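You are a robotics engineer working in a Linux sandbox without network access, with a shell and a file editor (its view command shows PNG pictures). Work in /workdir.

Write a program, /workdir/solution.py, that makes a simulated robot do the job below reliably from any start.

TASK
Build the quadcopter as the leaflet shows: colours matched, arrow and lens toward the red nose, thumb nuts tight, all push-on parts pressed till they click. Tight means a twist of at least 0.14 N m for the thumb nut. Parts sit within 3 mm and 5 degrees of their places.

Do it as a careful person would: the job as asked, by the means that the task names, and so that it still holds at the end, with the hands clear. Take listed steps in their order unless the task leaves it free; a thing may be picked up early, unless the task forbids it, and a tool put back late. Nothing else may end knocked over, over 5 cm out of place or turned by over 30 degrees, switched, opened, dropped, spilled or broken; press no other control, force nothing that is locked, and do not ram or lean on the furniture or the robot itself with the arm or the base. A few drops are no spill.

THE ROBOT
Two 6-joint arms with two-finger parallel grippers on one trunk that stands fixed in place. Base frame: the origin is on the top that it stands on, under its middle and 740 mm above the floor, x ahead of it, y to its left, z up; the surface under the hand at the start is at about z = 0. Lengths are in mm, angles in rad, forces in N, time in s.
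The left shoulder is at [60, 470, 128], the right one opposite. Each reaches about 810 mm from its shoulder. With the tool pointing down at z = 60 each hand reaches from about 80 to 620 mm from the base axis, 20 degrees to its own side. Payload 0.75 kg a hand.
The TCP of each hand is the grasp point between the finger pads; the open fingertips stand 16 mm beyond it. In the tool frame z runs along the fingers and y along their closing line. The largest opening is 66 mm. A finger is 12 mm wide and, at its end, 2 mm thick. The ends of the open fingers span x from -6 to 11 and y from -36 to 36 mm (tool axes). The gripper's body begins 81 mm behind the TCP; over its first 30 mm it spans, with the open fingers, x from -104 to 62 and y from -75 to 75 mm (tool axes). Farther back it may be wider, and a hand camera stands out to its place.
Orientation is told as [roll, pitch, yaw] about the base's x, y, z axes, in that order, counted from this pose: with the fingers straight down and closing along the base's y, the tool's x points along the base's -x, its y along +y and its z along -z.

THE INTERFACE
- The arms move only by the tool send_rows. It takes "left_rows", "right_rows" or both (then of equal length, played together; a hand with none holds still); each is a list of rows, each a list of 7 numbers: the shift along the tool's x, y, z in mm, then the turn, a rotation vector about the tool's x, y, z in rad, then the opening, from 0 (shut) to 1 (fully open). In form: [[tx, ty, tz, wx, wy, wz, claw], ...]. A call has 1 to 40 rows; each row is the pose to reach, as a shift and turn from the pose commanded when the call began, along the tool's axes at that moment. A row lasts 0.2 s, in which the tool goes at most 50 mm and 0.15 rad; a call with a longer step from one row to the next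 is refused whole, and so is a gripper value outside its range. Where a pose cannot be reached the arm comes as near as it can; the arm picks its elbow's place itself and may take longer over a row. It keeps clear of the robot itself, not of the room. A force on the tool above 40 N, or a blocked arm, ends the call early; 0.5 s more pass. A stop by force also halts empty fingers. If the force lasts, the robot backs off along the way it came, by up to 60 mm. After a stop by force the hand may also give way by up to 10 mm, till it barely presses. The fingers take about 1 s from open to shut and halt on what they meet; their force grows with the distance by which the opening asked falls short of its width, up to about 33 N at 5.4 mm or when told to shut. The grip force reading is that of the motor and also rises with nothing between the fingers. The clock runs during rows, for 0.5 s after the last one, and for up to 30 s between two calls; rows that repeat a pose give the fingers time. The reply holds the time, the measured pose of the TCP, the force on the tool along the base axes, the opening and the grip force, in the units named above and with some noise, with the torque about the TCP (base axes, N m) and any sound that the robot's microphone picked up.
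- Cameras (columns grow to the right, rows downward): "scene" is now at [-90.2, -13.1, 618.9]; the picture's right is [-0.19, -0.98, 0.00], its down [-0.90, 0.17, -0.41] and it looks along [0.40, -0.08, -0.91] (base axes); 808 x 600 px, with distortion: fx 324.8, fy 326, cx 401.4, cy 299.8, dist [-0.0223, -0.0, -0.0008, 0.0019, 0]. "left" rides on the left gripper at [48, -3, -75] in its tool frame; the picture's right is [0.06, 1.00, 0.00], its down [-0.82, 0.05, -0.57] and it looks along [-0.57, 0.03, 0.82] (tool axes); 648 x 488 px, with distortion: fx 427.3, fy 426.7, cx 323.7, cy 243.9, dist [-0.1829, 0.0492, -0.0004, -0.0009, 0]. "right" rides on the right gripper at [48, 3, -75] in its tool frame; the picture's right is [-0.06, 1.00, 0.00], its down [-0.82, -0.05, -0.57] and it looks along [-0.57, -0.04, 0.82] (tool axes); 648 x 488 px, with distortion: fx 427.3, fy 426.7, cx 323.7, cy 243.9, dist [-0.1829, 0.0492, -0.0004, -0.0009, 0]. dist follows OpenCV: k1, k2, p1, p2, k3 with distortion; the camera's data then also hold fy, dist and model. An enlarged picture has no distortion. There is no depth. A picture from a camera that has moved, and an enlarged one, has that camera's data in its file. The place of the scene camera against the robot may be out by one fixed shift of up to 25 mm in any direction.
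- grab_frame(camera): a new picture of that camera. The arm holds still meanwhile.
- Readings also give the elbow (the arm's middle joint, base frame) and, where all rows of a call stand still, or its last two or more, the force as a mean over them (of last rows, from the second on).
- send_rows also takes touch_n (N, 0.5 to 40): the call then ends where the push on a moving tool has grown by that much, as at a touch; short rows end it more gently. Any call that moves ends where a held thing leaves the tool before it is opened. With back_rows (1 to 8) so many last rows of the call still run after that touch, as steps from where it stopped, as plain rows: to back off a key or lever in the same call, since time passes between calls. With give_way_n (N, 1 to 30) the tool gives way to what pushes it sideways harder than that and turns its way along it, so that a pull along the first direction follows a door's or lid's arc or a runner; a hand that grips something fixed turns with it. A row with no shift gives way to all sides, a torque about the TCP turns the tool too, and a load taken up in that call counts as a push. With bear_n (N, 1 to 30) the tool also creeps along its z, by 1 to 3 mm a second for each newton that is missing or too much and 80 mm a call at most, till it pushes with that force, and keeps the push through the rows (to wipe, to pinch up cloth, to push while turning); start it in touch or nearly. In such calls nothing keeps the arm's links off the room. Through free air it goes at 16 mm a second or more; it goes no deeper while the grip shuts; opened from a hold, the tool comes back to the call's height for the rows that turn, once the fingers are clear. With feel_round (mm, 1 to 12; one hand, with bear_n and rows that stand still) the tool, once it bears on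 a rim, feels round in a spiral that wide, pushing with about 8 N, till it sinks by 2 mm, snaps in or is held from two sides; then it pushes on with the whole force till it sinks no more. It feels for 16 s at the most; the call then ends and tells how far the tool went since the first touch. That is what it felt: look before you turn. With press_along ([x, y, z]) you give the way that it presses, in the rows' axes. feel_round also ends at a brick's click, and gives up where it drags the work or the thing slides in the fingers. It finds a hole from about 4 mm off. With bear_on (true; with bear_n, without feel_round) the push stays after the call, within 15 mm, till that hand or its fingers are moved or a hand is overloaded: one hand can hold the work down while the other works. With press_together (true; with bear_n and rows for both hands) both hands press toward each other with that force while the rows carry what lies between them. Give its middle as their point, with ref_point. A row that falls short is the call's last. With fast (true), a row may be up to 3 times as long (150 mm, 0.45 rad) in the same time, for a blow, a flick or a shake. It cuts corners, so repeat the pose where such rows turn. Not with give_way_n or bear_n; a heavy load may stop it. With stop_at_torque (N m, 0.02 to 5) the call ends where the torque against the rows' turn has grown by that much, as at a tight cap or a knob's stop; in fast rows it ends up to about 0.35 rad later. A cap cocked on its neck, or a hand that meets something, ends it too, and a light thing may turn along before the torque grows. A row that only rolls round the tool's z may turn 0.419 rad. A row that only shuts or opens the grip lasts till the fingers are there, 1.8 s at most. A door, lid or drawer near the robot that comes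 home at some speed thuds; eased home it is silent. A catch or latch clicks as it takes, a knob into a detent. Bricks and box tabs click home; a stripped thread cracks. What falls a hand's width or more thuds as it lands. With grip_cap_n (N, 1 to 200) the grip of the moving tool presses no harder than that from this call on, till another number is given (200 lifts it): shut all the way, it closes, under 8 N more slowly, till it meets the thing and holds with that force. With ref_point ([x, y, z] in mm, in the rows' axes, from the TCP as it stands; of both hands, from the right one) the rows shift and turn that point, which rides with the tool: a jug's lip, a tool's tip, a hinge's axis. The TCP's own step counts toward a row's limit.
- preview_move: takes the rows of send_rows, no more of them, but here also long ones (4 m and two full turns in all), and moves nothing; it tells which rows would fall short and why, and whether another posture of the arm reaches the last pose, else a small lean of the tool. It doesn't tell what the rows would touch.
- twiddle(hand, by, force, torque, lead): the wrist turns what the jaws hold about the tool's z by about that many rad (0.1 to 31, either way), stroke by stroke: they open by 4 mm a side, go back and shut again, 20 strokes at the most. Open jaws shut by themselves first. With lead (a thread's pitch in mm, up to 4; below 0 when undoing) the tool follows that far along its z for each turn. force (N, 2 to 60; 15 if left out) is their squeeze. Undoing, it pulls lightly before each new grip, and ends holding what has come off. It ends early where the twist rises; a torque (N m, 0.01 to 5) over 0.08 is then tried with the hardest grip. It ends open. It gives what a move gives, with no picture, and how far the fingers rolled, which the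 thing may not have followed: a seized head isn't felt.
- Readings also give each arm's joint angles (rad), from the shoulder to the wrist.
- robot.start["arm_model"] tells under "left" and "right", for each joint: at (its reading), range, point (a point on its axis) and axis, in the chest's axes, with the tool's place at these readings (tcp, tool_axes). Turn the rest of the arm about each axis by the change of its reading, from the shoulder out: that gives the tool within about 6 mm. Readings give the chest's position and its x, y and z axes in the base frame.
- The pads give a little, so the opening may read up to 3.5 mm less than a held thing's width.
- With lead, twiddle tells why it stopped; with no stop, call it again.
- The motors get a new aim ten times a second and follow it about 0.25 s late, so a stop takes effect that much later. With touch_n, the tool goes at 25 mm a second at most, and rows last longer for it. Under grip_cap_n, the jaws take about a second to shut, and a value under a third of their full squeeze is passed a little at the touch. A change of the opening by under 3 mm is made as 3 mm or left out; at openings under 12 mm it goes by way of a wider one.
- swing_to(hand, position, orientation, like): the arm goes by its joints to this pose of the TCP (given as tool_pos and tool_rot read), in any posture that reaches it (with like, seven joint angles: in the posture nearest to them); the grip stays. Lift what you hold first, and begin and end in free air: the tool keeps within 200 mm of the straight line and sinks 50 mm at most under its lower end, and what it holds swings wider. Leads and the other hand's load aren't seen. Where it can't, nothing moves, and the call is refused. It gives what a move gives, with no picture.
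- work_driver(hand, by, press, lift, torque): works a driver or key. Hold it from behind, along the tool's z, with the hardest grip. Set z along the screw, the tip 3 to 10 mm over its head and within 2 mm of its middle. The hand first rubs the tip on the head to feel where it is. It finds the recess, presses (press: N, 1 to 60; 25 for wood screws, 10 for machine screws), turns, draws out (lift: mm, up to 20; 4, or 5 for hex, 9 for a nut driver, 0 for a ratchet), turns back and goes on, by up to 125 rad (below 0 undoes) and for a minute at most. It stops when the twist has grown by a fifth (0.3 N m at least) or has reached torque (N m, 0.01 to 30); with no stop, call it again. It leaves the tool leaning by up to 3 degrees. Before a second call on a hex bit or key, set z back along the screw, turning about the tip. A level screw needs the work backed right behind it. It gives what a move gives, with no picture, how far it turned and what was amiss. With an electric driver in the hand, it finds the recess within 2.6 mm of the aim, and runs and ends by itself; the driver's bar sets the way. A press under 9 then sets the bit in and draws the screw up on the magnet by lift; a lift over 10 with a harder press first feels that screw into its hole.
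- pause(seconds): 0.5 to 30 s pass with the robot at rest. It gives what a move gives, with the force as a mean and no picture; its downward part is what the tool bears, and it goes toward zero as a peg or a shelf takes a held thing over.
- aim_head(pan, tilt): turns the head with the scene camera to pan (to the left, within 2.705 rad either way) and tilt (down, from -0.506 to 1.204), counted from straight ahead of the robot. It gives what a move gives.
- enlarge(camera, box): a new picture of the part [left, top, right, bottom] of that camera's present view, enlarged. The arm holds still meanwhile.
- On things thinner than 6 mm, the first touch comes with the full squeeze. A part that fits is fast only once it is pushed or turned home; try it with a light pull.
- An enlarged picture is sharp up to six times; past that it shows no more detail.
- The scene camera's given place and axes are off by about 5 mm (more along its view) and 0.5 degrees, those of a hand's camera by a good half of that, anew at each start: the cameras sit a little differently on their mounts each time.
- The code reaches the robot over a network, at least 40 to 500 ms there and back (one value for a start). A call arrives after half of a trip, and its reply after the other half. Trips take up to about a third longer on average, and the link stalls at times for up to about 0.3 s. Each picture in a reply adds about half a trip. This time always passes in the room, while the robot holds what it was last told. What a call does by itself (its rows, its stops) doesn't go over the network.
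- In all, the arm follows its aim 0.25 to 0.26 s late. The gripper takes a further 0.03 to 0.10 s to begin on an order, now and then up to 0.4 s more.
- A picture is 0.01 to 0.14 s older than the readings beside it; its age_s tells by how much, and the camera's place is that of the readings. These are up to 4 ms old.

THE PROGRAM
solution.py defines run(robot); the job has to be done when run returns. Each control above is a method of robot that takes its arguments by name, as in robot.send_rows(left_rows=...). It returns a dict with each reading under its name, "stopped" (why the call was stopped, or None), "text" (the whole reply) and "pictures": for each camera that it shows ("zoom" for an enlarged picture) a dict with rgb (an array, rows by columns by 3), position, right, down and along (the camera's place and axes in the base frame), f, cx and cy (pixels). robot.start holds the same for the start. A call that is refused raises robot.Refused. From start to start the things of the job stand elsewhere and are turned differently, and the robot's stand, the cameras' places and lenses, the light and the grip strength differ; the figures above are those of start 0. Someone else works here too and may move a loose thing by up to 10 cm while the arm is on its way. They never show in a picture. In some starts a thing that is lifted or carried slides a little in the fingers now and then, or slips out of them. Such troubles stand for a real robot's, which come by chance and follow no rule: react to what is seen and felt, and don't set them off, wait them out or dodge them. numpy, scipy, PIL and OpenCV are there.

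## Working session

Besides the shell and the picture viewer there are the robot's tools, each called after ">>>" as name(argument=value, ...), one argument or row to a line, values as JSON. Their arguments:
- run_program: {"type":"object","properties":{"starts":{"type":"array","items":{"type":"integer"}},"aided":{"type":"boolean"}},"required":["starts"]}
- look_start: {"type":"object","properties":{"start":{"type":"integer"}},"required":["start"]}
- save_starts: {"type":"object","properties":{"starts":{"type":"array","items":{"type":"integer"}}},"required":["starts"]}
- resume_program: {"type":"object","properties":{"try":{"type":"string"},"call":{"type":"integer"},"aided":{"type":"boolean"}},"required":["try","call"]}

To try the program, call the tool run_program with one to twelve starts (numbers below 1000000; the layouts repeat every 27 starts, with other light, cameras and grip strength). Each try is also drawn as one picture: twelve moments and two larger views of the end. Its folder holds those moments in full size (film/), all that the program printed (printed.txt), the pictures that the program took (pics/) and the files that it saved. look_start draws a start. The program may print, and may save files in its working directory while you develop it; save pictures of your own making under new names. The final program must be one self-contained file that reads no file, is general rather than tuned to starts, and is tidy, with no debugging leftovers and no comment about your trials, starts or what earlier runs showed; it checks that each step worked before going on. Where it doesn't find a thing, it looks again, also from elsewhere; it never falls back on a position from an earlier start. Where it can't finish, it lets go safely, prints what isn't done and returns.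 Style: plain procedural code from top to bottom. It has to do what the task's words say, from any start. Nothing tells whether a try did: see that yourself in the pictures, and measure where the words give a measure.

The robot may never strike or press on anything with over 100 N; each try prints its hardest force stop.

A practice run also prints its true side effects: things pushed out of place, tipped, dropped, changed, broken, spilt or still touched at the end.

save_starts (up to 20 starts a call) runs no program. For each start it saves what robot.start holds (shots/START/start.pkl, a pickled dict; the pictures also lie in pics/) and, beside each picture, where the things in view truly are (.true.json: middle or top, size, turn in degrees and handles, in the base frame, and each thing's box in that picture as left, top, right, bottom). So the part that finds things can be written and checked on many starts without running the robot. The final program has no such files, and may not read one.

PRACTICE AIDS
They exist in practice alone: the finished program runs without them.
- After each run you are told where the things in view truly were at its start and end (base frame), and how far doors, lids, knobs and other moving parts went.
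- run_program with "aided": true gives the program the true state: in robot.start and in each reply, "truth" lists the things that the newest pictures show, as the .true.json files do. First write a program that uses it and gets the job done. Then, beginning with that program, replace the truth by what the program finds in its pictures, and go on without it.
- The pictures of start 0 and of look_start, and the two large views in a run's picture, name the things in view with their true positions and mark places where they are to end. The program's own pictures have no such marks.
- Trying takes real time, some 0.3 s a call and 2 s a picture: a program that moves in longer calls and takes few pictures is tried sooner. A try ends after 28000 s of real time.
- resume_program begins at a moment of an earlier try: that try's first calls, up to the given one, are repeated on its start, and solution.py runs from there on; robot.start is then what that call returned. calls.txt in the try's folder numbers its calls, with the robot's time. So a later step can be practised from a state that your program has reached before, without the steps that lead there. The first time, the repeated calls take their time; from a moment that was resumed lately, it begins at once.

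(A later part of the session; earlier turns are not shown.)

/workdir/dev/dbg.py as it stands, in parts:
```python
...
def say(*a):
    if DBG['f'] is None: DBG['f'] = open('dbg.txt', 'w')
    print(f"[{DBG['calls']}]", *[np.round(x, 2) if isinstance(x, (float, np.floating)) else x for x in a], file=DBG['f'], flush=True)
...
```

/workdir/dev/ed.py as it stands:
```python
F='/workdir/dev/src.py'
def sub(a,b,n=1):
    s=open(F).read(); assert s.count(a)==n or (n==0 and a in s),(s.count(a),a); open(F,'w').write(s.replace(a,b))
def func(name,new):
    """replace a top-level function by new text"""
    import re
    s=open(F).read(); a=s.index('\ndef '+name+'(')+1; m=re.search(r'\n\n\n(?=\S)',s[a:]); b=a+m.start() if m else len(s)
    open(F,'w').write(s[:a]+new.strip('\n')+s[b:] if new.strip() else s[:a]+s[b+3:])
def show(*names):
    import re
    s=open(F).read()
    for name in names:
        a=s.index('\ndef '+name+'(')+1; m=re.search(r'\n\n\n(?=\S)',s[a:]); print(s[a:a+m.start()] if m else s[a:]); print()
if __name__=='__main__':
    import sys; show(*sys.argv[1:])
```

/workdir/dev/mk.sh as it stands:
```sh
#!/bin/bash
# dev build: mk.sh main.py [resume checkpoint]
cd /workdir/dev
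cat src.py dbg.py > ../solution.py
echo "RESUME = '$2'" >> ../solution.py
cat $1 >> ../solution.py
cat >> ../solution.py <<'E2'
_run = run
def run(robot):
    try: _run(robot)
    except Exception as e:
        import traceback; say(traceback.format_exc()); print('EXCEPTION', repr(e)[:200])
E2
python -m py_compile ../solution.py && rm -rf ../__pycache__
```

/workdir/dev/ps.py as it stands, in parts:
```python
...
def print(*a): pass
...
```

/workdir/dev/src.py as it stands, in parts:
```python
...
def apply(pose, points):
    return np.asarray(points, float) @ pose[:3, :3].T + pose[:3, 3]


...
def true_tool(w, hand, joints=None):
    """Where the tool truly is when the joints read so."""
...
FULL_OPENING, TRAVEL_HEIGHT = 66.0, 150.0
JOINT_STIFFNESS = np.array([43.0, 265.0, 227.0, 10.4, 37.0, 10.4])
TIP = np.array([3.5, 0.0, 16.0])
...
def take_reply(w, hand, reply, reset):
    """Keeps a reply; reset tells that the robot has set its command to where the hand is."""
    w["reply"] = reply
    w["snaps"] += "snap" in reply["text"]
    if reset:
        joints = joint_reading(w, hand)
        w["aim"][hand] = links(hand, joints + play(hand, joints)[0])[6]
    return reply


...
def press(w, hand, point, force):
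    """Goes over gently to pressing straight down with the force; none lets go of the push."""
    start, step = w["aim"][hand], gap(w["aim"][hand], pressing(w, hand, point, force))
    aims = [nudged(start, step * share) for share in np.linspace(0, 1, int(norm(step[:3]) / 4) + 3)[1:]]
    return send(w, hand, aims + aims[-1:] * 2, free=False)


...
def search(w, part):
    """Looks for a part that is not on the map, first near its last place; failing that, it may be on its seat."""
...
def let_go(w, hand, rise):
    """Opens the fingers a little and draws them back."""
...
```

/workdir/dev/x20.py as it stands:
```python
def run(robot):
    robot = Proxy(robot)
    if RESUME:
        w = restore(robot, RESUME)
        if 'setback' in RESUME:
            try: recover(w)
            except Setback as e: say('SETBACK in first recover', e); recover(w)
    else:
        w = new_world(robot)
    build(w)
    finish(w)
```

```bash
cd /workdir/dev; sed -n 1870,2260p src.py
```

```text
    fits = [refine(w, shot, body, pose, (4, 4, 4, 0.08, 0.08, 0.08)) for pose in (body["pose"], moved @ body["pose"])]
    pose, quality, _ = max(fits, key=lambda found: found[1])
    rise, lift = ((other @ seat - body["pose"] @ seat)[2, 3] for other in (pose, moved @ body["pose"]))
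    say('CAUGHT?', 'rise', rise, 'lift', lift, [f[1] for f in fits], deg(gap(body["pose"], pose)))  #D
    dump(w, shot, 'caught')  #D
    if quality < 0.2 or rise < max(0.6 * lift, 4):
        return False
    sink(w, hand, TIP, -(lift + 1) * UP)
    doubt(w, body, [3, 3, 0, 0, 0, 0.05])
    return True


def at_its_seat(w, hand):
    """Whether the held part is so near its seat that it may be caught there."""
    part = w["held"][hand]
    if "ideal" not in part or w["body"]["pose"] is None:
        return False
    off = gap(w["body"]["pose"] @ part["ideal"], true_tool(w, hand) @ part["grip"])
    return norm(off[:2]) < STRAYED and off[2] < ENTRY[part["kind"]][0] + 2


def count_as_on(w, hand):
    """Enters the held part as being on its seat."""
    part, w["held"][hand] = w["held"][hand], None
    part.update(place="drone", seat=shift(0, 0, 4.5 * (part["kind"] == "nut")) @ inv(w["body"]["pose"]) @ target_of(w, part))
    rebuild_drone(w)


def slide_on(w, hand, part, target):
    """Lowers the part onto its seat; where it is held up, it lifts it, looks again and tries beside."""
    mouth, enough = ENTRY[part["kind"]]
    for x, y in BESIDE:
        height = lower(w, hand, part, apply(target, (x, y, 0)))
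        say('ATTEMPT', name_of(part), (x, y), 'height', height)  #D
        if height < enough or is_caught(w, hand):
            return
        doubt(w, w["body"], [1.5, 1.5, 0, 0, 0, 0.02])
        target = sight_closely(w, hand, part, target, None)
        start = mouth if part["kind"] == "deck" else min(height, mouth)
        steer(w, hand, part["grip"][:3, 3], target @ shift(0, 0, start + 2.5) @ inv(part["grip"]), 0.8, 3)
    raise Setback(f"the {name_of(part)} does not go onto its seat")


def push_home(w, hand, forces, give, snaps):
    """Presses harder and harder till more snaps have been heard or the hand has sunk by give mm; tells if it snapped."""
    start = apply(true_tool(w, hand), TIP)[2]
    for force in forces:
        ran = press(w, hand, TIP, force)
        say('   pressed', force, apply(true_tool(w, hand), TIP)[2] - start, w["reply"][hand + "_wrist_force"])  #D
        if not ran or w["snaps"] > snaps or apply(true_tool(w, hand), TIP)[2] < start - give:
            break
    press(w, hand, TIP, 0)
    return w["snaps"] > snaps


def loosen(w, part):
    """Counts a part that lies on the drone as loose again, so that it is taken off and put on anew."""
    pose = w["body"]["pose"] @ part["seat"]
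    lose(part, apply(pose, part["middle"]))
    rebuild_drone(w)
    put_on_map(w, part, pose, spread=(2, 2, 2, 0.05, 0.05, 0.05))
    part["pose"] = pose


def check_seat(w, hand, part):
    """Looks whether a part sits on its seat, or on the way into it; if it doesn't, it counts as loose again."""
    body, kind = w["body"], part["kind"]
    doubt(w, body, [1.5, 1.5, 0, 0, 0, 0.02])
    shot = take_shot(w, hand, apply(body["pose"] @ part["seat"], part["middle"]), part["radius"] + 14)
    dbg_pic(shot, 'check', [(body["solids"], body["pose"])])  #D
    watch_drone(w, shot)
    if kind == "battery": dump(w, shot, 'check')  #D
    home, yaw = shift(0, 0, part["ideal"][2, 3] - part["seat"][2, 3]) @ part["seat"], 0.3 if kind == "propeller" else 0.05
    fits = [fit_on_drone(w, shot, part, shift(0, 0, height) @ home, [1, 1, 3, 0.05, 0.05, yaw], (14, 6))
            for height in (0, 3, 6)[:1 if part["fast"] else 3]]
    seat, quality = max(fits, key=lambda found: found[1] * (1.15 if found is fits[0] else 1))
    off = gap(home, seat)
    say('CHECK', name_of(part), part["fast"], 'q', quality, 'off seat', deg(off))  #D
    height, tilt = (2.7, 0.07) if kind in LAID_ON else (ENTRY[kind][1] + 2.5, 0.12)
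    if part["fast"] or quality > 0.3 and norm(off[:2]) < 2.7 and -2.7 < off[2] < height and norm(off[3:5]) < tilt:
        start = home if part["fast"] or kind in LAID_ON else shift(0, 0, off[2]) @ home
        settle(w, part, fit_on_drone(w, shot, part, start, [0.4, 0.4, 0.1, 0.002, 0.002, yaw / 2])[0])
        return
    dump(w, shot, 'unseated')  #D
    part["seat"] = seat
    loosen(w, part)
    if quality < 0.3 or off[2] <= -2.7:
        lose(part, part["last"])
        expect_tipping(w, part)
    raise Setback(f"the {name_of(part)} does not sit right")


def hover_over(w, part, height, opening):
    """Brings an empty hand over a part on the drone, with its fingertips at this height over the part's foot."""
    body, maps, points = w["body"], height_maps(w), hand_points(opening)
    ways = [(hand, shift(0, 0, height) @ turn(0, 0, yaw) @ FINGERS_DOWN @ shift(-TIP)) for hand in HANDS for yaw in ROUND]
    costs = [pose_cost(maps, hand, body["pose"] @ part["seat"] @ hold, points) for hand, hold in ways]
    if min(costs) == np.inf:
        raise Setback(f"the {name_of(part)} on the drone is out of reach")
    hand, hold = ways[np.argmin(costs)]
    make_room_for(w, hand)
    travel(w, hand, shift(0, 0, 50) @ body["pose"] @ part["seat"] @ hold, FULL_OPENING)
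    check_seat(w, hand, part)
    move_to(w, hand, shift(0, 0, 12) @ body["pose"] @ part["seat"] @ hold, opening)
    steer(w, hand, TIP, body["pose"] @ part["seat"] @ hold, 0.7, 4)
    return hand


def press_from_above(w, part):
    """Presses a part home with the fingertips on its top; if it will not click, it is to be put on anew."""
    part["presses"] += 1
    if part["presses"] <= 2:
        hand, snaps = hover_over(w, part, top_of(part) + 2.5, 5), w["snaps"]
        sink(w, hand, TIP, -4.5 * UP, 1.5)
        part["fast"] = push_home(w, hand, (6, 12, 17, 22, 26, 30), 7, snaps)
        let_go(w, hand, 45)
        check_seat(w, hand, part)
    if not part["fast"]:
        loosen(w, part)
        raise Setback(f"the {name_of(part)} does not click")


# ---------------------------------------------------------------- turning the nuts

ROLL_END, NUT_WIDTH, NUT_OPENING = 2.85, GRIPS["nut"][2], 32.0


def roll(w, hand, angle, rate=0.4, **options):
    """Rolls the hand about the middle of its fingertips."""
    start, count = w["aim"][hand], int(abs(angle) / rate) + 1
    aims = [start @ shift(TIP) @ turn(0, 0, angle * k / count) @ shift(-TIP) for k in range(1, count + 1)]
    return send(w, hand, aims + aims[-1:] * 2, free=False, **options)


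def grip_nut_anew(w, hand, nut):
    """With the open fingers over the nut: rolls back and takes it, with the fingers beside the battery tray's wall."""
    body = w["body"]
    across, now = yaw_of(inv(body["pose"]) @ true_tool(w, hand) @ FINGERS_DOWN), joint_reading(w, hand)[5]
    angles = np.linspace(-ROLL_END, PI - ROLL_END, 60) - now
    roll(w, hand, angles[(np.abs(np.cos(across - angles)) < 0.2) | (nut["seat"][0, 3] > 0)][0],
         opening=NUT_OPENING)
    doubt(w, body, [2, 2, 0, 0, 0, 0.05])
    shot = take_shot(w, hand)
    y = yaw_of(body["pose"])  #D
    dbg_pic(shot, 'nut', [(body['solids'], body['pose'])])  #D
    watch_drone(w, shot)
    seat, quality = fit_on_drone(w, shot, nut, nut["seat"], [0.6, 0.6, 1, 0.003, 0.003, 0.01])
    say('drone turned', np.degrees(yaw_of(body['pose']) - y), 'nut', quality, seat[:3, 3] - nut["ideal"][:3, 3])  #D
    if quality > 0.25:
        settle(w, nut, seat)
    else:
        check_seat(w, hand, nut)
    tips = apply(body["pose"], (*nut["seat"][:2, 3], DECK_TOP + 8))
    steer(w, hand, TIP, shift(tips) @ turn(0, 0, yaw_of(true_tool(w, hand) @ FINGERS_DOWN)) @ FINGERS_DOWN @ shift(-TIP), 0.9, 6)
    set_jaws(w, hand, 0)
    if not gripping(w, hand, NUT_WIDTH):
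        raise Setback("the fingers missed the nut on its stud")


def twist_on(w, hand):
    """The twist that the hand puts on the nut, from the torque reading and from how far the wrist trails."""
    lag = wrapped(joints_for(hand, w["aim"][hand])[5] - joint_reading(w, hand)[5])
    say('      twist', w["reply"][hand + "_ft_torque"][2], JOINT_STIFFNESS[5] * lag, 'j6', joint_reading(w, hand)[5], 'tip z', apply(true_tool(w, hand), TIP)[2] - DECK_TOP)  #D
    return (w["reply"][hand + "_ft_torque"][2] + JOINT_STIFFNESS[5] * lag) / 2


def stroke(w, hand):
    """One stroke on the nut while pressing the drone to the mat; gives the twist if the nut came up tight."""
    twists, brisk = [], True
    while joint_reading(w, hand)[5] < ROLL_END - 0.1 and gripping(w, hand, NUT_WIDTH):
        left = ROLL_END - joint_reading(w, hand)[5]
        if brisk:
            press(w, hand, TIP, 7)
            if not roll(w, hand, left, 0.25, stop_at_torque=0.14):
                press(w, hand, TIP, 9)
            twist_on(w, hand)  #D
            twists, brisk = [], False
            continue
        roll(w, hand, min(0.1, left))
        twists.append(twist_on(w, hand))
        if len(twists) > 1 and (min(twists[-2:]) > 0.27 or len(twists) > 11 or twists[-1] < max(twists) - 0.13):
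            roll(w, hand, -twists[-1] / JOINT_STIFFNESS[5])
            return np.mean(sorted(twists)[-3:]) if min(twists[-2:]) < 0.27 else min(twists[-2:])
        brisk = len(twists) > 1 and max(twists) < 0.13
    return 0.0


def screw_down(w, hand, nut):
    """Runs the nut in the fingers down its stud till it is tight; a twist counts only with the fingers off the deck."""
    stiff_strokes = 0
    for count in range(24):
        twist = stroke(w, hand)
        press(w, hand, TIP, 0)
        off_deck = apply(inv(w["body"]["pose"]) @ true_tool(w, hand), TIP)[2] > DECK_TOP + 1.5
        stiff_strokes = stiff_strokes + 1 if twist > 0.21 and off_deck else 0
        say('STROKE', count, 'twist', twist, off_deck, 'height', nut["seat"][2, 3] - DECK_TOP)  #D
        set_jaws(w, hand, 25)
        if stiff_strokes > 2 * (nut["seat"][2, 3] > DECK_TOP + 3.2):
            doubt(w, w["body"], [3, 3, 0, 0, 0, 0.08])
            nut.update(fast=True, seat=nut["ideal"].copy())
            rebuild_drone(w)
            return
        sink(w, hand, TIP, 13 * UP, 5)
        grip_nut_anew(w, hand, nut)
    raise Setback("a nut does not get tight")


# ---------------------------------------------------------------- the job

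STEPS = ([("arm", corner) for corner in range(4)] + [("deck", None)] + [("nut", corner) for corner in range(4)]
         + [(kind, None) for kind in ("controller", "canopy", "battery", "camera", "antenna")]
         + [("propeller", corner) for corner in range(4)])
SETBACKS_PER_STEP = 8


def suits(part, kind, corner):
    return part["kind"] == kind and (kind not in ("arm", "propeller") or part["colour"] == CORNER_COLOURS[corner])


def goals_of(w, part):
    """Where a loose part is to go in the end."""
    step = next(step for step in STEPS if suits(part, *step) and on_seat(w, *step) is None)
    return [w["site"] @ seat for seat in seats(*step)]


def clear_site(w, site, extra, step=None):
    """Lays aside what lies on the site, but for the parts that this step takes anyway."""
    for part in lying(w, w["body"]):
        if part["pose"] is not None and on_site(site, part, extra) and not (step and suits(part, *step)):
            carry(w, part, relay_plans(w, height_maps(w, part), part, goals_of(w, part)))


def prepare_site(w, kind, corner):
    """Has the body stand where both hands can work on it, with nothing else in the way."""
    body = w["body"]
    if body["pose"] is None:
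        search(w, body)
    if w["site"] is None:
        w["site"] = choose_site(w)
        say('site', w["site"][:2, 3], np.degrees(yaw_of(w["site"])), site_cost(w["site"]), site_cost(body["pose"]))  #D
    if site_cost(body["pose"]) > site_cost(w["site"]) + (6 if body.get("built") else 1.5):
        clear_site(w, w["site"], 0)
        maps = height_maps(w, body)
        carry(w, body, carryings(maps, body, takings(maps, body, body["pose"], True), [w["site"]]))
    clear_site(w, body["pose"], 0 if body.get("built") else ROOM, (kind, corner))


def fetch(w, kind, corner):
    """Takes a part for this step so that it can go straight to its seat; gives the hand and the part."""
    for _ in range(4):
        loose = [part for part in w["parts"] if part["place"] == "table" and suits(part, kind, corner)]
        if all(part["pose"] is None for part in loose):
            search(w, loose[0])
        goals, options = [w["body"]["pose"] @ seat for seat in seats(kind, corner)], []
        for part in [part for part in loose if part["pose"] is not None]:
            maps = height_maps(w, part)
            plans = direct_plans(maps, part, part["pose"], goals)
            options.append((plans[0] if plans else (np.inf,), part, maps))
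        plan, part, maps = min(options, key=lambda option: option[0][0] - 20 * on_site(w["body"]["pose"], option[1]))
        if plan[0] > least_cost(maps, part, goals) + 4 or plan[0] == np.inf:
            detours = relay_plans(w, maps, part, goals)
            if plan[0] == np.inf or detours and detours[0][0] + 3 < plan[0]:
                carry(w, part, detours)
                continue
        cost, hand, hold, goal = plan
        say('===== fetch', name_of(part), corner, round(cost, 1), hand, 'lean', np.degrees(np.arccos(-hold[2, 2])), middle_of(part))  #D
        part.update(corner=corner, ideal=inv(w["body"]["pose"]) @ goal, fast=False, presses=0)
        pick(w, hand, part, hold)
        return hand, part
    raise Setback(f"no way is found to bring the {kind} to its seat")


def put_on(w, kind, corner):
    """Fetches a part, puts it on its seat and makes it fast if it is to be."""
    (hand, part), snaps = fetch(w, kind, corner), w["snaps"]
    slide_on(w, hand, part, line_up(w, hand, part))
    count_as_on(w, hand)
    if kind == "nut":
        screw_down(w, hand, part)
    elif kind in LAID_ON:
        push_home(w, hand, (3,), 3, snaps)
    else:
        part["fast"] = push_home(w, hand, (9, 13, 17, 20, 23, 26), 4, snaps)
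    let_go(w, hand, 45)
    check_seat(w, hand, part)
    part["fast"] |= kind in LAID_ON


def do_step(w, kind, corner):
    """Does what is left of a step."""
    if not w["surveyed"]:
        survey(w)
    for part in w["parts"]:
        if part["place"] == "table" and part["pose"] is None and not part["sought"]:
            search(w, part)
    prepare_site(w, kind, corner)
    part = on_seat(w, kind, corner)
    if part is None:
        put_on(w, kind, corner)
    elif kind == "nut":
        hand = hover_over(w, part, 19, NUT_OPENING)
        grip_nut_anew(w, hand, part)
        screw_down(w, hand, part)
        let_go(w, hand, 45)
    elif kind in LAID_ON:
        hover_over(w, part, 50, FULL_OPENING)
        part["fast"] = True
    else:
        press_from_above(w, part)


def recover(w):
    """After a setback: gets both hands free and clear of the work."""
    for hand in HANDS:
        part, tool = w["held"][hand], true_tool(w, hand)
        if part:
            w["held"][hand] = None
            set_jaws(w, hand, 0)
            if w["reply"][hand + "_opening"] > 3:
                w["held"][hand] = part
                if at_its_seat(w, hand) and is_caught(w, hand):
                    count_as_on(w, hand)
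                else:
                    sink(w, hand, TIP, 25 * UP, 3)
            else:
                lose(part, apply(tool @ part["grip"], part["middle"]))
                expect_tipping(w, part)
        if not w["held"][hand] and tool[2, 3] < 110:
            let_go(w, hand, 70)
        bend_elbow(w, hand)
    for hand in HANDS:
        if w["held"][hand]:
            put_back(w, hand, w["held"][hand])


def put_back(w, hand, part):
    """Lays a held part on a free spot."""
    if part is w["body"]:
        goals = [w["site"]]
    else:
        if w["body"]["pose"] is None:
            search(w, w["body"])
        tool = true_tool(w, hand)
        goals = [goal for spot in free_spots(w, height_maps(w), part, tool[:3, 3], [hand], dict.fromkeys(HANDS, 0))
                 for goal in layings(part, spot)]
    plans = carryings(height_maps(w), part, [(0, hand, inv(part["grip"]))], goals)
    if not plans:
        raise Setback(f"no place is found to lay down the {name_of(part)}")
    make_room_for(w, hand)
    set_down(w, hand, part, plans[0][3])


def is_done(w, kind, corner):
    part = on_seat(w, kind, corner)
    return part is not None and part["fast"]


def build(w):
    """Takes the steps in their order; stops at one that fails again and again."""
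    for kind, corner in STEPS:
        setbacks, shaken = 0, False
        while not is_done(w, kind, corner) or shaken:
            try:
                if shaken:
                    recover(w)
                    shaken = False
                else:
                    do_step(w, kind, corner)
            except (Setback, w["robot"].Refused, np.linalg.LinAlgError) as trouble:
                print(f"{kind}: {trouble}")
                say('SETBACK', kind, corner, trouble)  #D
                checkpoint(w, 'setback')  #D
                setbacks, shaken = setbacks + 1, True
                if setbacks > SETBACKS_PER_STEP:
                    return
        checkpoint(w, f'{kind}{corner}')  #D


def finish(w):
    """Frees and parks the hands and tells what is not done."""
    for hand in HANDS:
        try:
            if w["held"][hand]:
                recover(w)
            park(w, hand)
        except (Setback, w["robot"].Refused) as trouble:
            print(trouble)
    undone = [kind for kind, corner in STEPS if not is_done(w, kind, corner)]
    print("Not done: " + ", ".join(undone) if undone else "The quadcopter is built.")
```

```bash
cd /workdir/dev; cat rg.sh sm.sh; ls ../runs/054_start77 | head -40; grep -n "pop" ../runs/054_start77/*.txt | cut -c1-400 | head
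```

```text
#!/bin/bash
# rg.sh RUN from to [file]
awk -v a=$2 -v b=$3 '{n=substr($1,2,length($1)-2)+0; if(n>=a&&n<=b) print}' /workdir/runs/$1/${4:-dbg.txt} | cut -c1-${W:-200} | head -${N:-60}
#!/bin/bash
# sm.sh run-prefix : short summary of all runs with this prefix
cd /workdir/runs
for R in $1*; do echo "== $R $(grep CHECKPOINT $R/dbg.txt | tail -1) attempts $(grep -c ATTEMPT $R/dbg.txt) circles $(grep -c CIRCLE $R/dbg.txt) carries $(grep -c '= carry' $R/dbg.txt) $(grep missing $R/dbg.txt)"
grep -E "SETBACK|STOP|Error|TEXT" $R/dbg.txt | grep -vE "heard: snap'\]|torque grew" | cut -c1-${2:-170} | head -${3:-14}; done
calls.txt
ck0029_survey.pkl
ck0175_arm0.pkl
ck0223_arm1.pkl
ck0276_arm2.pkl
ck0323_arm3.pkl
ck0404_deckNone.pkl
ck0531_nut0.pkl
ck0655_nut1.pkl
ck0793_nut2.pkl
ck0905_nut3.pkl
ck0943_controllerNone.pkl
ck0987_canopyNone.pkl
ck1037_batteryNone.pkl
ck1080_cameraNone.pkl
ck1127_antennaNone.pkl
ck1173_propeller0.pkl
ck1221_propeller1.pkl
ck1264_propeller2.pkl
ck1311_propeller3.pkl
d0004_lookout.jpg
d0006_lookout.jpg
d0008_lookout.jpg
d0010_lookout.jpg
d0012_lookout.jpg
d0014_lookout.jpg
d0019_lookout.jpg
d0021_lookout.jpg
d0023_lookout.jpg
d0025_lookout.jpg
d0027_lookout.jpg
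d0029_lookout.jpg
d0035_look1.jpg
d0039_look2.jpg
d0048_held.jpg
d0061_down.jpg
d0064_look1.jpg
d0068_look2.jpg
d0080_held.jpg
d0093_down.jpg
../runs/054_start77/dbg.txt:650:[1216] send_rows TEXT None ['heard: pop']
```

```bash
cd /workdir/dev; cat dbg.py; df -h /workdir | tail -1
```

```text
import pickle, time, os
np.set_printoptions(precision=2, suppress=True, linewidth=200)
DBG = dict(calls=0, n=0, f=None, t0=time.time())
def say(*a):
    if DBG['f'] is None: DBG['f'] = open('dbg.txt', 'w')
    print(f"[{DBG['calls']}]", *[np.round(x, 2) if isinstance(x, (float, np.floating)) else x for x in a], file=DBG['f'], flush=True)
class Proxy:
    def __init__(s, r): s.r = r; s.start = r.start; s.Refused = r.Refused
    def __getattr__(s, name):
        f = getattr(s.r, name)
        def call(**k):
            DBG['calls'] += 1
            out = f(**k)
            if out.get('truth'): DBG['truth'] = out['truth']
            if name not in ('grab_frame', 'enlarge'):
                import re
                odd = [l for l in out['text'].split('\n') if not re.match(r'(time|stops so far|left_|right_|chest|head pan|truth|every row|left joints allow|right joints allow)', l) and l.strip()]
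                if odd or out['stopped']: say(name, 'TEXT', out['stopped'], odd)
                if out['stopped'] and 'torque' not in out['stopped'] and 'twist' not in out['stopped']:
                    h = 'left' if 'left_rows' in k else 'right'
                    say('   STOP', h, out[h + '_tool_pos'], out[h + '_tool_rot'], out[h + '_wrist_force'], out[h + '_joint angles'], 'rows', len(k.get(h + '_rows', [])))
            return out
        return call
def note(*a):
    if DBG.get('g') is None: DBG['g'] = open('moves.txt', 'w')
    print(f"[{DBG['calls']}]", *[np.round(x, 2) if isinstance(x, (float, np.floating)) else x for x in a], file=DBG['g'], flush=True)
def dbg_reply(w, hand, reply, expected):
    import sys
    note(sys._getframe(2).f_code.co_name, sys._getframe(3).f_code.co_name, hand[0], 'tip', apply(true_tool(w, hand), TIP), 'dq', np.round((joint_reading(w, hand) - expected) * 1000, 0), 'F', reply[hand + '_wrist_force'], 'T', reply[hand + '_ft_torque'], 'open', reply[hand + '_opening'])
def dbg_pic(shot, tag, things=()):
    ims = []
    for pic in shot['pics']:
        I = np.ascontiguousarray(np.clip(pic['rgb'], 0, 255).astype(np.uint8)[:, :, ::-1])
        V = inv(shot['camera'])
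        for k, (solids, T) in enumerate(things):
            r = outline(pic, solids, V @ T, [(s, V @ t) for j, (s, t) in enumerate(things) if j != k] + [(shot['jaws'], V @ shot['tool'])], 7)
            for q in to_pixels(pic, r['rays']): cv2.circle(I, (int(round(q[0] * 4)), int(round(q[1] * 4))), 4, ((255, 255, 0), (255, 0, 255), (0, 255, 255))[k % 3], -1, cv2.LINE_AA, 2)
        ims.append(cv2.resize(I, (648, 488), interpolation=cv2.INTER_AREA))
    cv2.imwrite(f"d{DBG['calls']:04d}_{tag}.jpg", np.hstack(ims), [cv2.IMWRITE_JPEG_QUALITY, 85])
def checkpoint(w, tag):
    say('CHECKPOINT', tag, 'cpu', round(time.process_time()), 'real', round(time.time() - DBG['t0']))
    pickle.dump((DBG['calls'], {k: ({a: b for a, b in v.items() if a not in ('pictures', 'truth')} if k == 'reply' else v) for k, v in w.items() if k not in ('robot', 'lens')}), open(f"ck{DBG['calls']:04d}_{tag}.pkl", 'wb'))
def restore(robot, path):
    DBG['calls'], w = pickle.load(open(path, 'rb')); w['robot'] = robot
    w['lens'] = {h: picture(robot.r.grab_frame(camera=h)['pictures'][h]) for h in HANDS}; DBG['calls'] += 2
    return w
def deg(step): return np.r_[step[:3], np.degrees(step[3:])]
def dump(w, shot, tag):
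    s = dict(shot, pics=[dict(p, rgb=p['rgb'].astype(np.uint8)) for p in shot['pics']])
    pickle.dump((s, {k: v for k, v in w.items() if k not in ('robot', 'lens', 'reply')}), open(f"s{DBG['calls']:04d}_{tag}.pkl", 'wb'))
/dev/vda        252G   13G   69G  16% /
```

```bash
cd /workdir/dev; ./rg.sh 054_start77 1208 1222; ./rg.sh 054_start77 1208 1222 moves.txt; sed -n 1214,1220p ../runs/054_start77/calls.txt | cut -c1-300
```

```text
[1208]    lower -2.47 [0.5  1.42 1.18]
[1209]    nudge [0.44 1.36 1.17]
[1209] ATTEMPT orange propeller (0, 0) height 1.17
[1210]    pressed 9 0.01 [5.5, 11.3, 14.6]
[1211]    pressed 13 -0.19 [1.8, 7.4, 15.0]
[1212]    pressed 17 -0.41 [4.8, 10.3, 20.1]
[1213]    pressed 20 -1.83 [3.4, 6.6, 21.9]
[1214]    pressed 23 -3.67 [6.1, 12.3, 23.4]
[1215] send_rows TEXT None ['heard: snap']
[1215]    pressed 26 -4.48 [5.0, 10.4, 28.1]
[1216] send_rows TEXT None ['heard: pop']
[1221]   observe body 0.59 [-6.56 -8.96 -0.5   0.01 -0.63 -2.38]
[1221]   match body [(0.08, -89)]
[1221]   observe body 0.59 [ 0.25  0.13 -0.58  0.2  -0.52 -0.04]
[1221] CHECK orange propeller True q 0.65 off seat [ 0.24 -0.26  1.61 -0.79  0.15 -0.16]
[1221] CHECKPOINT propeller1 cpu 65 real 1135
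[1221] ===== fetch purple propeller 2 4.0 right lean 9.74 [ 496.59 -412.57    8.9 ]
[1208] step_to lower r tip [281.03  65.63  42.8 ] dq [ 1. -3. -6. -2.  2.  3.] F [2.0, 4.4, 7.9] T [-0.31, 0.14, 0.01] open 13.7
[1209] press lower r tip [280.97  65.55  42.8 ] dq [  0. -10.  -3.  -0. -10.   4.] F [2.1, 3.0, 7.1] T [0.34, 0.07, -0.02] open 13.7
[1210] press push_home r tip [280.71  64.74  42.81] dq [ -1. -21. -12.   4. -16.  -2.] F [5.5, 11.3, 14.6] T [-0.06, 0.24, -0.03] open 13.7
[1211] press push_home r tip [280.21  63.28  42.61] dq [ -1. -30. -19.   5. -21.  -2.] F [1.8, 7.4, 15.0] T [0.38, -0.18, -0.05] open 13.7
[1212] press push_home r tip [279.95  62.09  42.39] dq [  0. -37. -27.   4. -29.  -1.] F [4.8, 10.3, 20.1] T [0.45, 0.1, -0.14] open 13.7
[1213] press push_home r tip [279.    58.3   40.97] dq [ -2. -44. -29.   8. -25.  -6.] F [3.4, 6.6, 21.9] T [0.45, -0.01, -0.09] open 13.7
[1214] press push_home r tip [278.28  54.47  39.13] dq [ -1. -49. -34.   6. -29.  -4.] F [6.1, 12.3, 23.4] T [0.46, 0.08, -0.14] open 13.7
[1215] press push_home r tip [277.01  51.05  38.32] dq [ -0. -56. -41.   8. -29.   8.] F [5.0, 10.4, 28.1] T [0.41, 0.12, -0.2] open 13.7
[1216] press push_home r tip [276.57  50.42  39.32] dq [  0. -15.  -5.   2.   0.   2.] F [0.0, 0.2, -0.6] T [0.0, -0.07, -0.01] open 13.7
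[1217] set_jaws let_go r tip [276.48  50.56  39.43] dq [-0. -1.  2.  2. -2. -1.] F [0.7, 1.7, 0.3] T [-0.21, 0.02, 0.0] open 21.8
[1218] sink let_go r tip [273.96  43.13  63.17] dq [ 2. -1.  1. -0. -1. -0.] F [6.2, 13.8, -2.2] T [0.23, -0.11, -0.05] open 21.8
[1219] follow move_to r tip [272.31  36.43  82.28] dq [ 2. -2.  3.  2.  1. -4.] F [5.3, 14.5, -1.3] T [0.21, -0.07, -0.02] open 21.8
[1222] follow travel r tip [ 483.11 -424.24   76.11] dq [-6. -3. 10. 16. -7. -7.] F [0.9, -0.7, 4.7] T [0.03, 0.25, -0.07] open 65.9
1214 1736.3 s send_rows
1215 1738.2 s send_rows
1216 1742.7 s send_rows
1217 1743.9 s send_rows
1218 1746.0 s send_rows
1219 1747.1 s send_rows
1220 1747.2 s grab_frame
```

```bash
cd /workdir/dev; cp src.py old/src054.py; python - <<'E'
from ed import *
sub("JOINT_STIFFNESS = np.array([43.0, 265.0, 227.0, 10.4, 37.0, 10.4])","JOINT_STIFFNESS = np.array([43.0, 265.0, 227.0, 10.4, 150.0, 10.4])")
sub('''    w["snaps"] += "snap" in reply["text"]
''','''    w["snaps"] += reply["text"].count("snap") - reply["text"].count("pop")
''')
func('push_home','''
def push_home(w, hand, forces, give, snaps):
    """Presses harder and harder till more snaps have been heard or the hand has sunk by give mm."""
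    start = apply(true_tool(w, hand), TIP)[2]
    for force in forces:
        ran = press(w, hand, TIP, force)
        say('   pressed', force, apply(true_tool(w, hand), TIP)[2] - start, w["reply"][hand + "_wrist_force"], apply(true_tool(w, hand), TIP)[:2])  #D
        if not ran or w["snaps"] > snaps or apply(true_tool(w, hand), TIP)[2] < start - give:
            break
    press(w, hand, TIP, 0)
''')
sub('''        part["fast"] = push_home(w, hand, (6, 12, 17, 22, 26, 30), 7, snaps)
        let_go(w, hand, 45)
''','''        push_home(w, hand, (6, 12, 17, 22, 26, 30), 7, snaps)
        let_go(w, hand, 45)
        part["fast"] = w["snaps"] > snaps
''')
show('put_on')
E
grep -h "heard" ../runs/05[24]*/dbg.txt | sed 's/.*TEXT//' | sort | uniq -c; grep -n '"snaps"' src.py
```

```text
def put_on(w, kind, corner):
    """Fetches a part, puts it on its seat and makes it fast if it is to be."""
    (hand, part), snaps = fetch(w, kind, corner), w["snaps"]
    slide_on(w, hand, part, line_up(w, hand, part))
    count_as_on(w, hand)
    if kind == "nut":
        screw_down(w, hand, part)
    elif kind in LAID_ON:
        push_home(w, hand, (3,), 3, snaps)
    else:
        part["fast"] = push_home(w, hand, (9, 13, 17, 20, 23, 26), 4, snaps)
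    let_go(w, hand, 45)
    check_seat(w, hand, part)
    part["fast"] |= kind in LAID_ON

      1  None ['heard: pop']
    207  None ['heard: snap']
940:    w["snaps"] += reply["text"].count("snap") - reply["text"].count("pop")
1919:        if not ran or w["snaps"] > snaps or apply(true_tool(w, hand), TIP)[2] < start - give:
1981:        hand, snaps = hover_over(w, part, top_of(part) + 2.5, 5), w["snaps"]
1985:        part["fast"] = w["snaps"] > snaps
2144:    (hand, part), snaps = fetch(w, kind, corner), w["snaps"]
```

```bash
cd /workdir/dev; python - <<'E'
from ed import *
sub('''    """Presses harder and harder till more snaps have been heard or the hand has sunk by give mm."""''','''    """Presses harder and harder till a snap is heard or the hand has sunk by give mm; tells if it snapped and stayed."""''')
sub('''            break
    press(w, hand, TIP, 0)

''','''            break
    press(w, hand, TIP, 0)
    return w["snaps"] > snaps

''')
sub('''        push_home(w, hand, (6, 12, 17, 22, 26, 30), 7, snaps)
        let_go(w, hand, 45)
        part["fast"] = w["snaps"] > snaps
''','''        part["fast"] = push_home(w, hand, (6, 12, 17, 22, 26, 30), 7, snaps)
        let_go(w, hand, 45)
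''')
E
diff old/src054.py src.py; grep -h "CHECK " ../runs/05[24]*/dbg.txt | grep True | python -c "
import sys,re,numpy as np,collections
d=collections.defaultdict(list)
for l in sys.stdin:
    m=re.search(r'CHECK (.*) True q (\S+) off seat \[(.*)\]',l)
    d[m[1].split()[-1]].append([float(m[2])]+[float(x) for x in m[3].split()])
np.set_printoptions(precision=2,suppress=True,linewidth=200)
for k,v in d.items():
    v=np.array(v); print(k,len(v),'q min',v[:,0].min(),'z mean',v[:,3].mean().round(2),'sd',v[:,3].std().round(2),np.sort(v[:,3])[-6:])
"; ./mk.sh x20.py
```

```text
914c914
< JOINT_STIFFNESS = np.array([43.0, 265.0, 227.0, 10.4, 37.0, 10.4])
---
> JOINT_STIFFNESS = np.array([43.0, 265.0, 227.0, 10.4, 150.0, 10.4])
940c940
<     w["snaps"] += "snap" in reply["text"]
---
>     w["snaps"] += reply["text"].count("snap") - reply["text"].count("pop")
1914c1914
<     """Presses harder and harder till more snaps have been heard or the hand has sunk by give mm; tells if it snapped."""
---
>     """Presses harder and harder till a snap is heard or the hand has sunk by give mm; tells if it snapped and stayed."""
1918c1918
<         say('   pressed', force, apply(true_tool(w, hand), TIP)[2] - start, w["reply"][hand + "_wrist_force"])  #D
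---
>         say('   pressed', force, apply(true_tool(w, hand), TIP)[2] - start, w["reply"][hand + "_wrist_force"], apply(true_tool(w, hand), TIP)[:2])  #D
nut 95 q min 0.45 z mean 0.29 sd 0.84 [1.72 1.93 2.33 2.42 3.36 3.53]
controller 23 q min 0.53 z mean 1.71 sd 0.74 [2.43 2.5  2.59 2.8  2.84 2.93]
canopy 23 q min 0.76 z mean 1.09 sd 0.32 [1.35 1.38 1.42 1.44 1.65 1.66]
battery 23 q min 0.55 z mean 0.47 sd 1.49 [0.98 1.11 1.18 1.51 1.93 2.34]
camera 23 q min 0.58 z mean 0.76 sd 0.47 [0.99 1.05 1.22 1.41 1.53 1.79]
antenna 23 q min 0.13 z mean 1.23 sd 0.74 [1.53 1.65 1.86 2.18 2.64 3.25]
propeller 92 q min 0.45 z mean 0.91 sd 1.07 [2.13 2.25 2.3  2.32 2.53 3.39]
```

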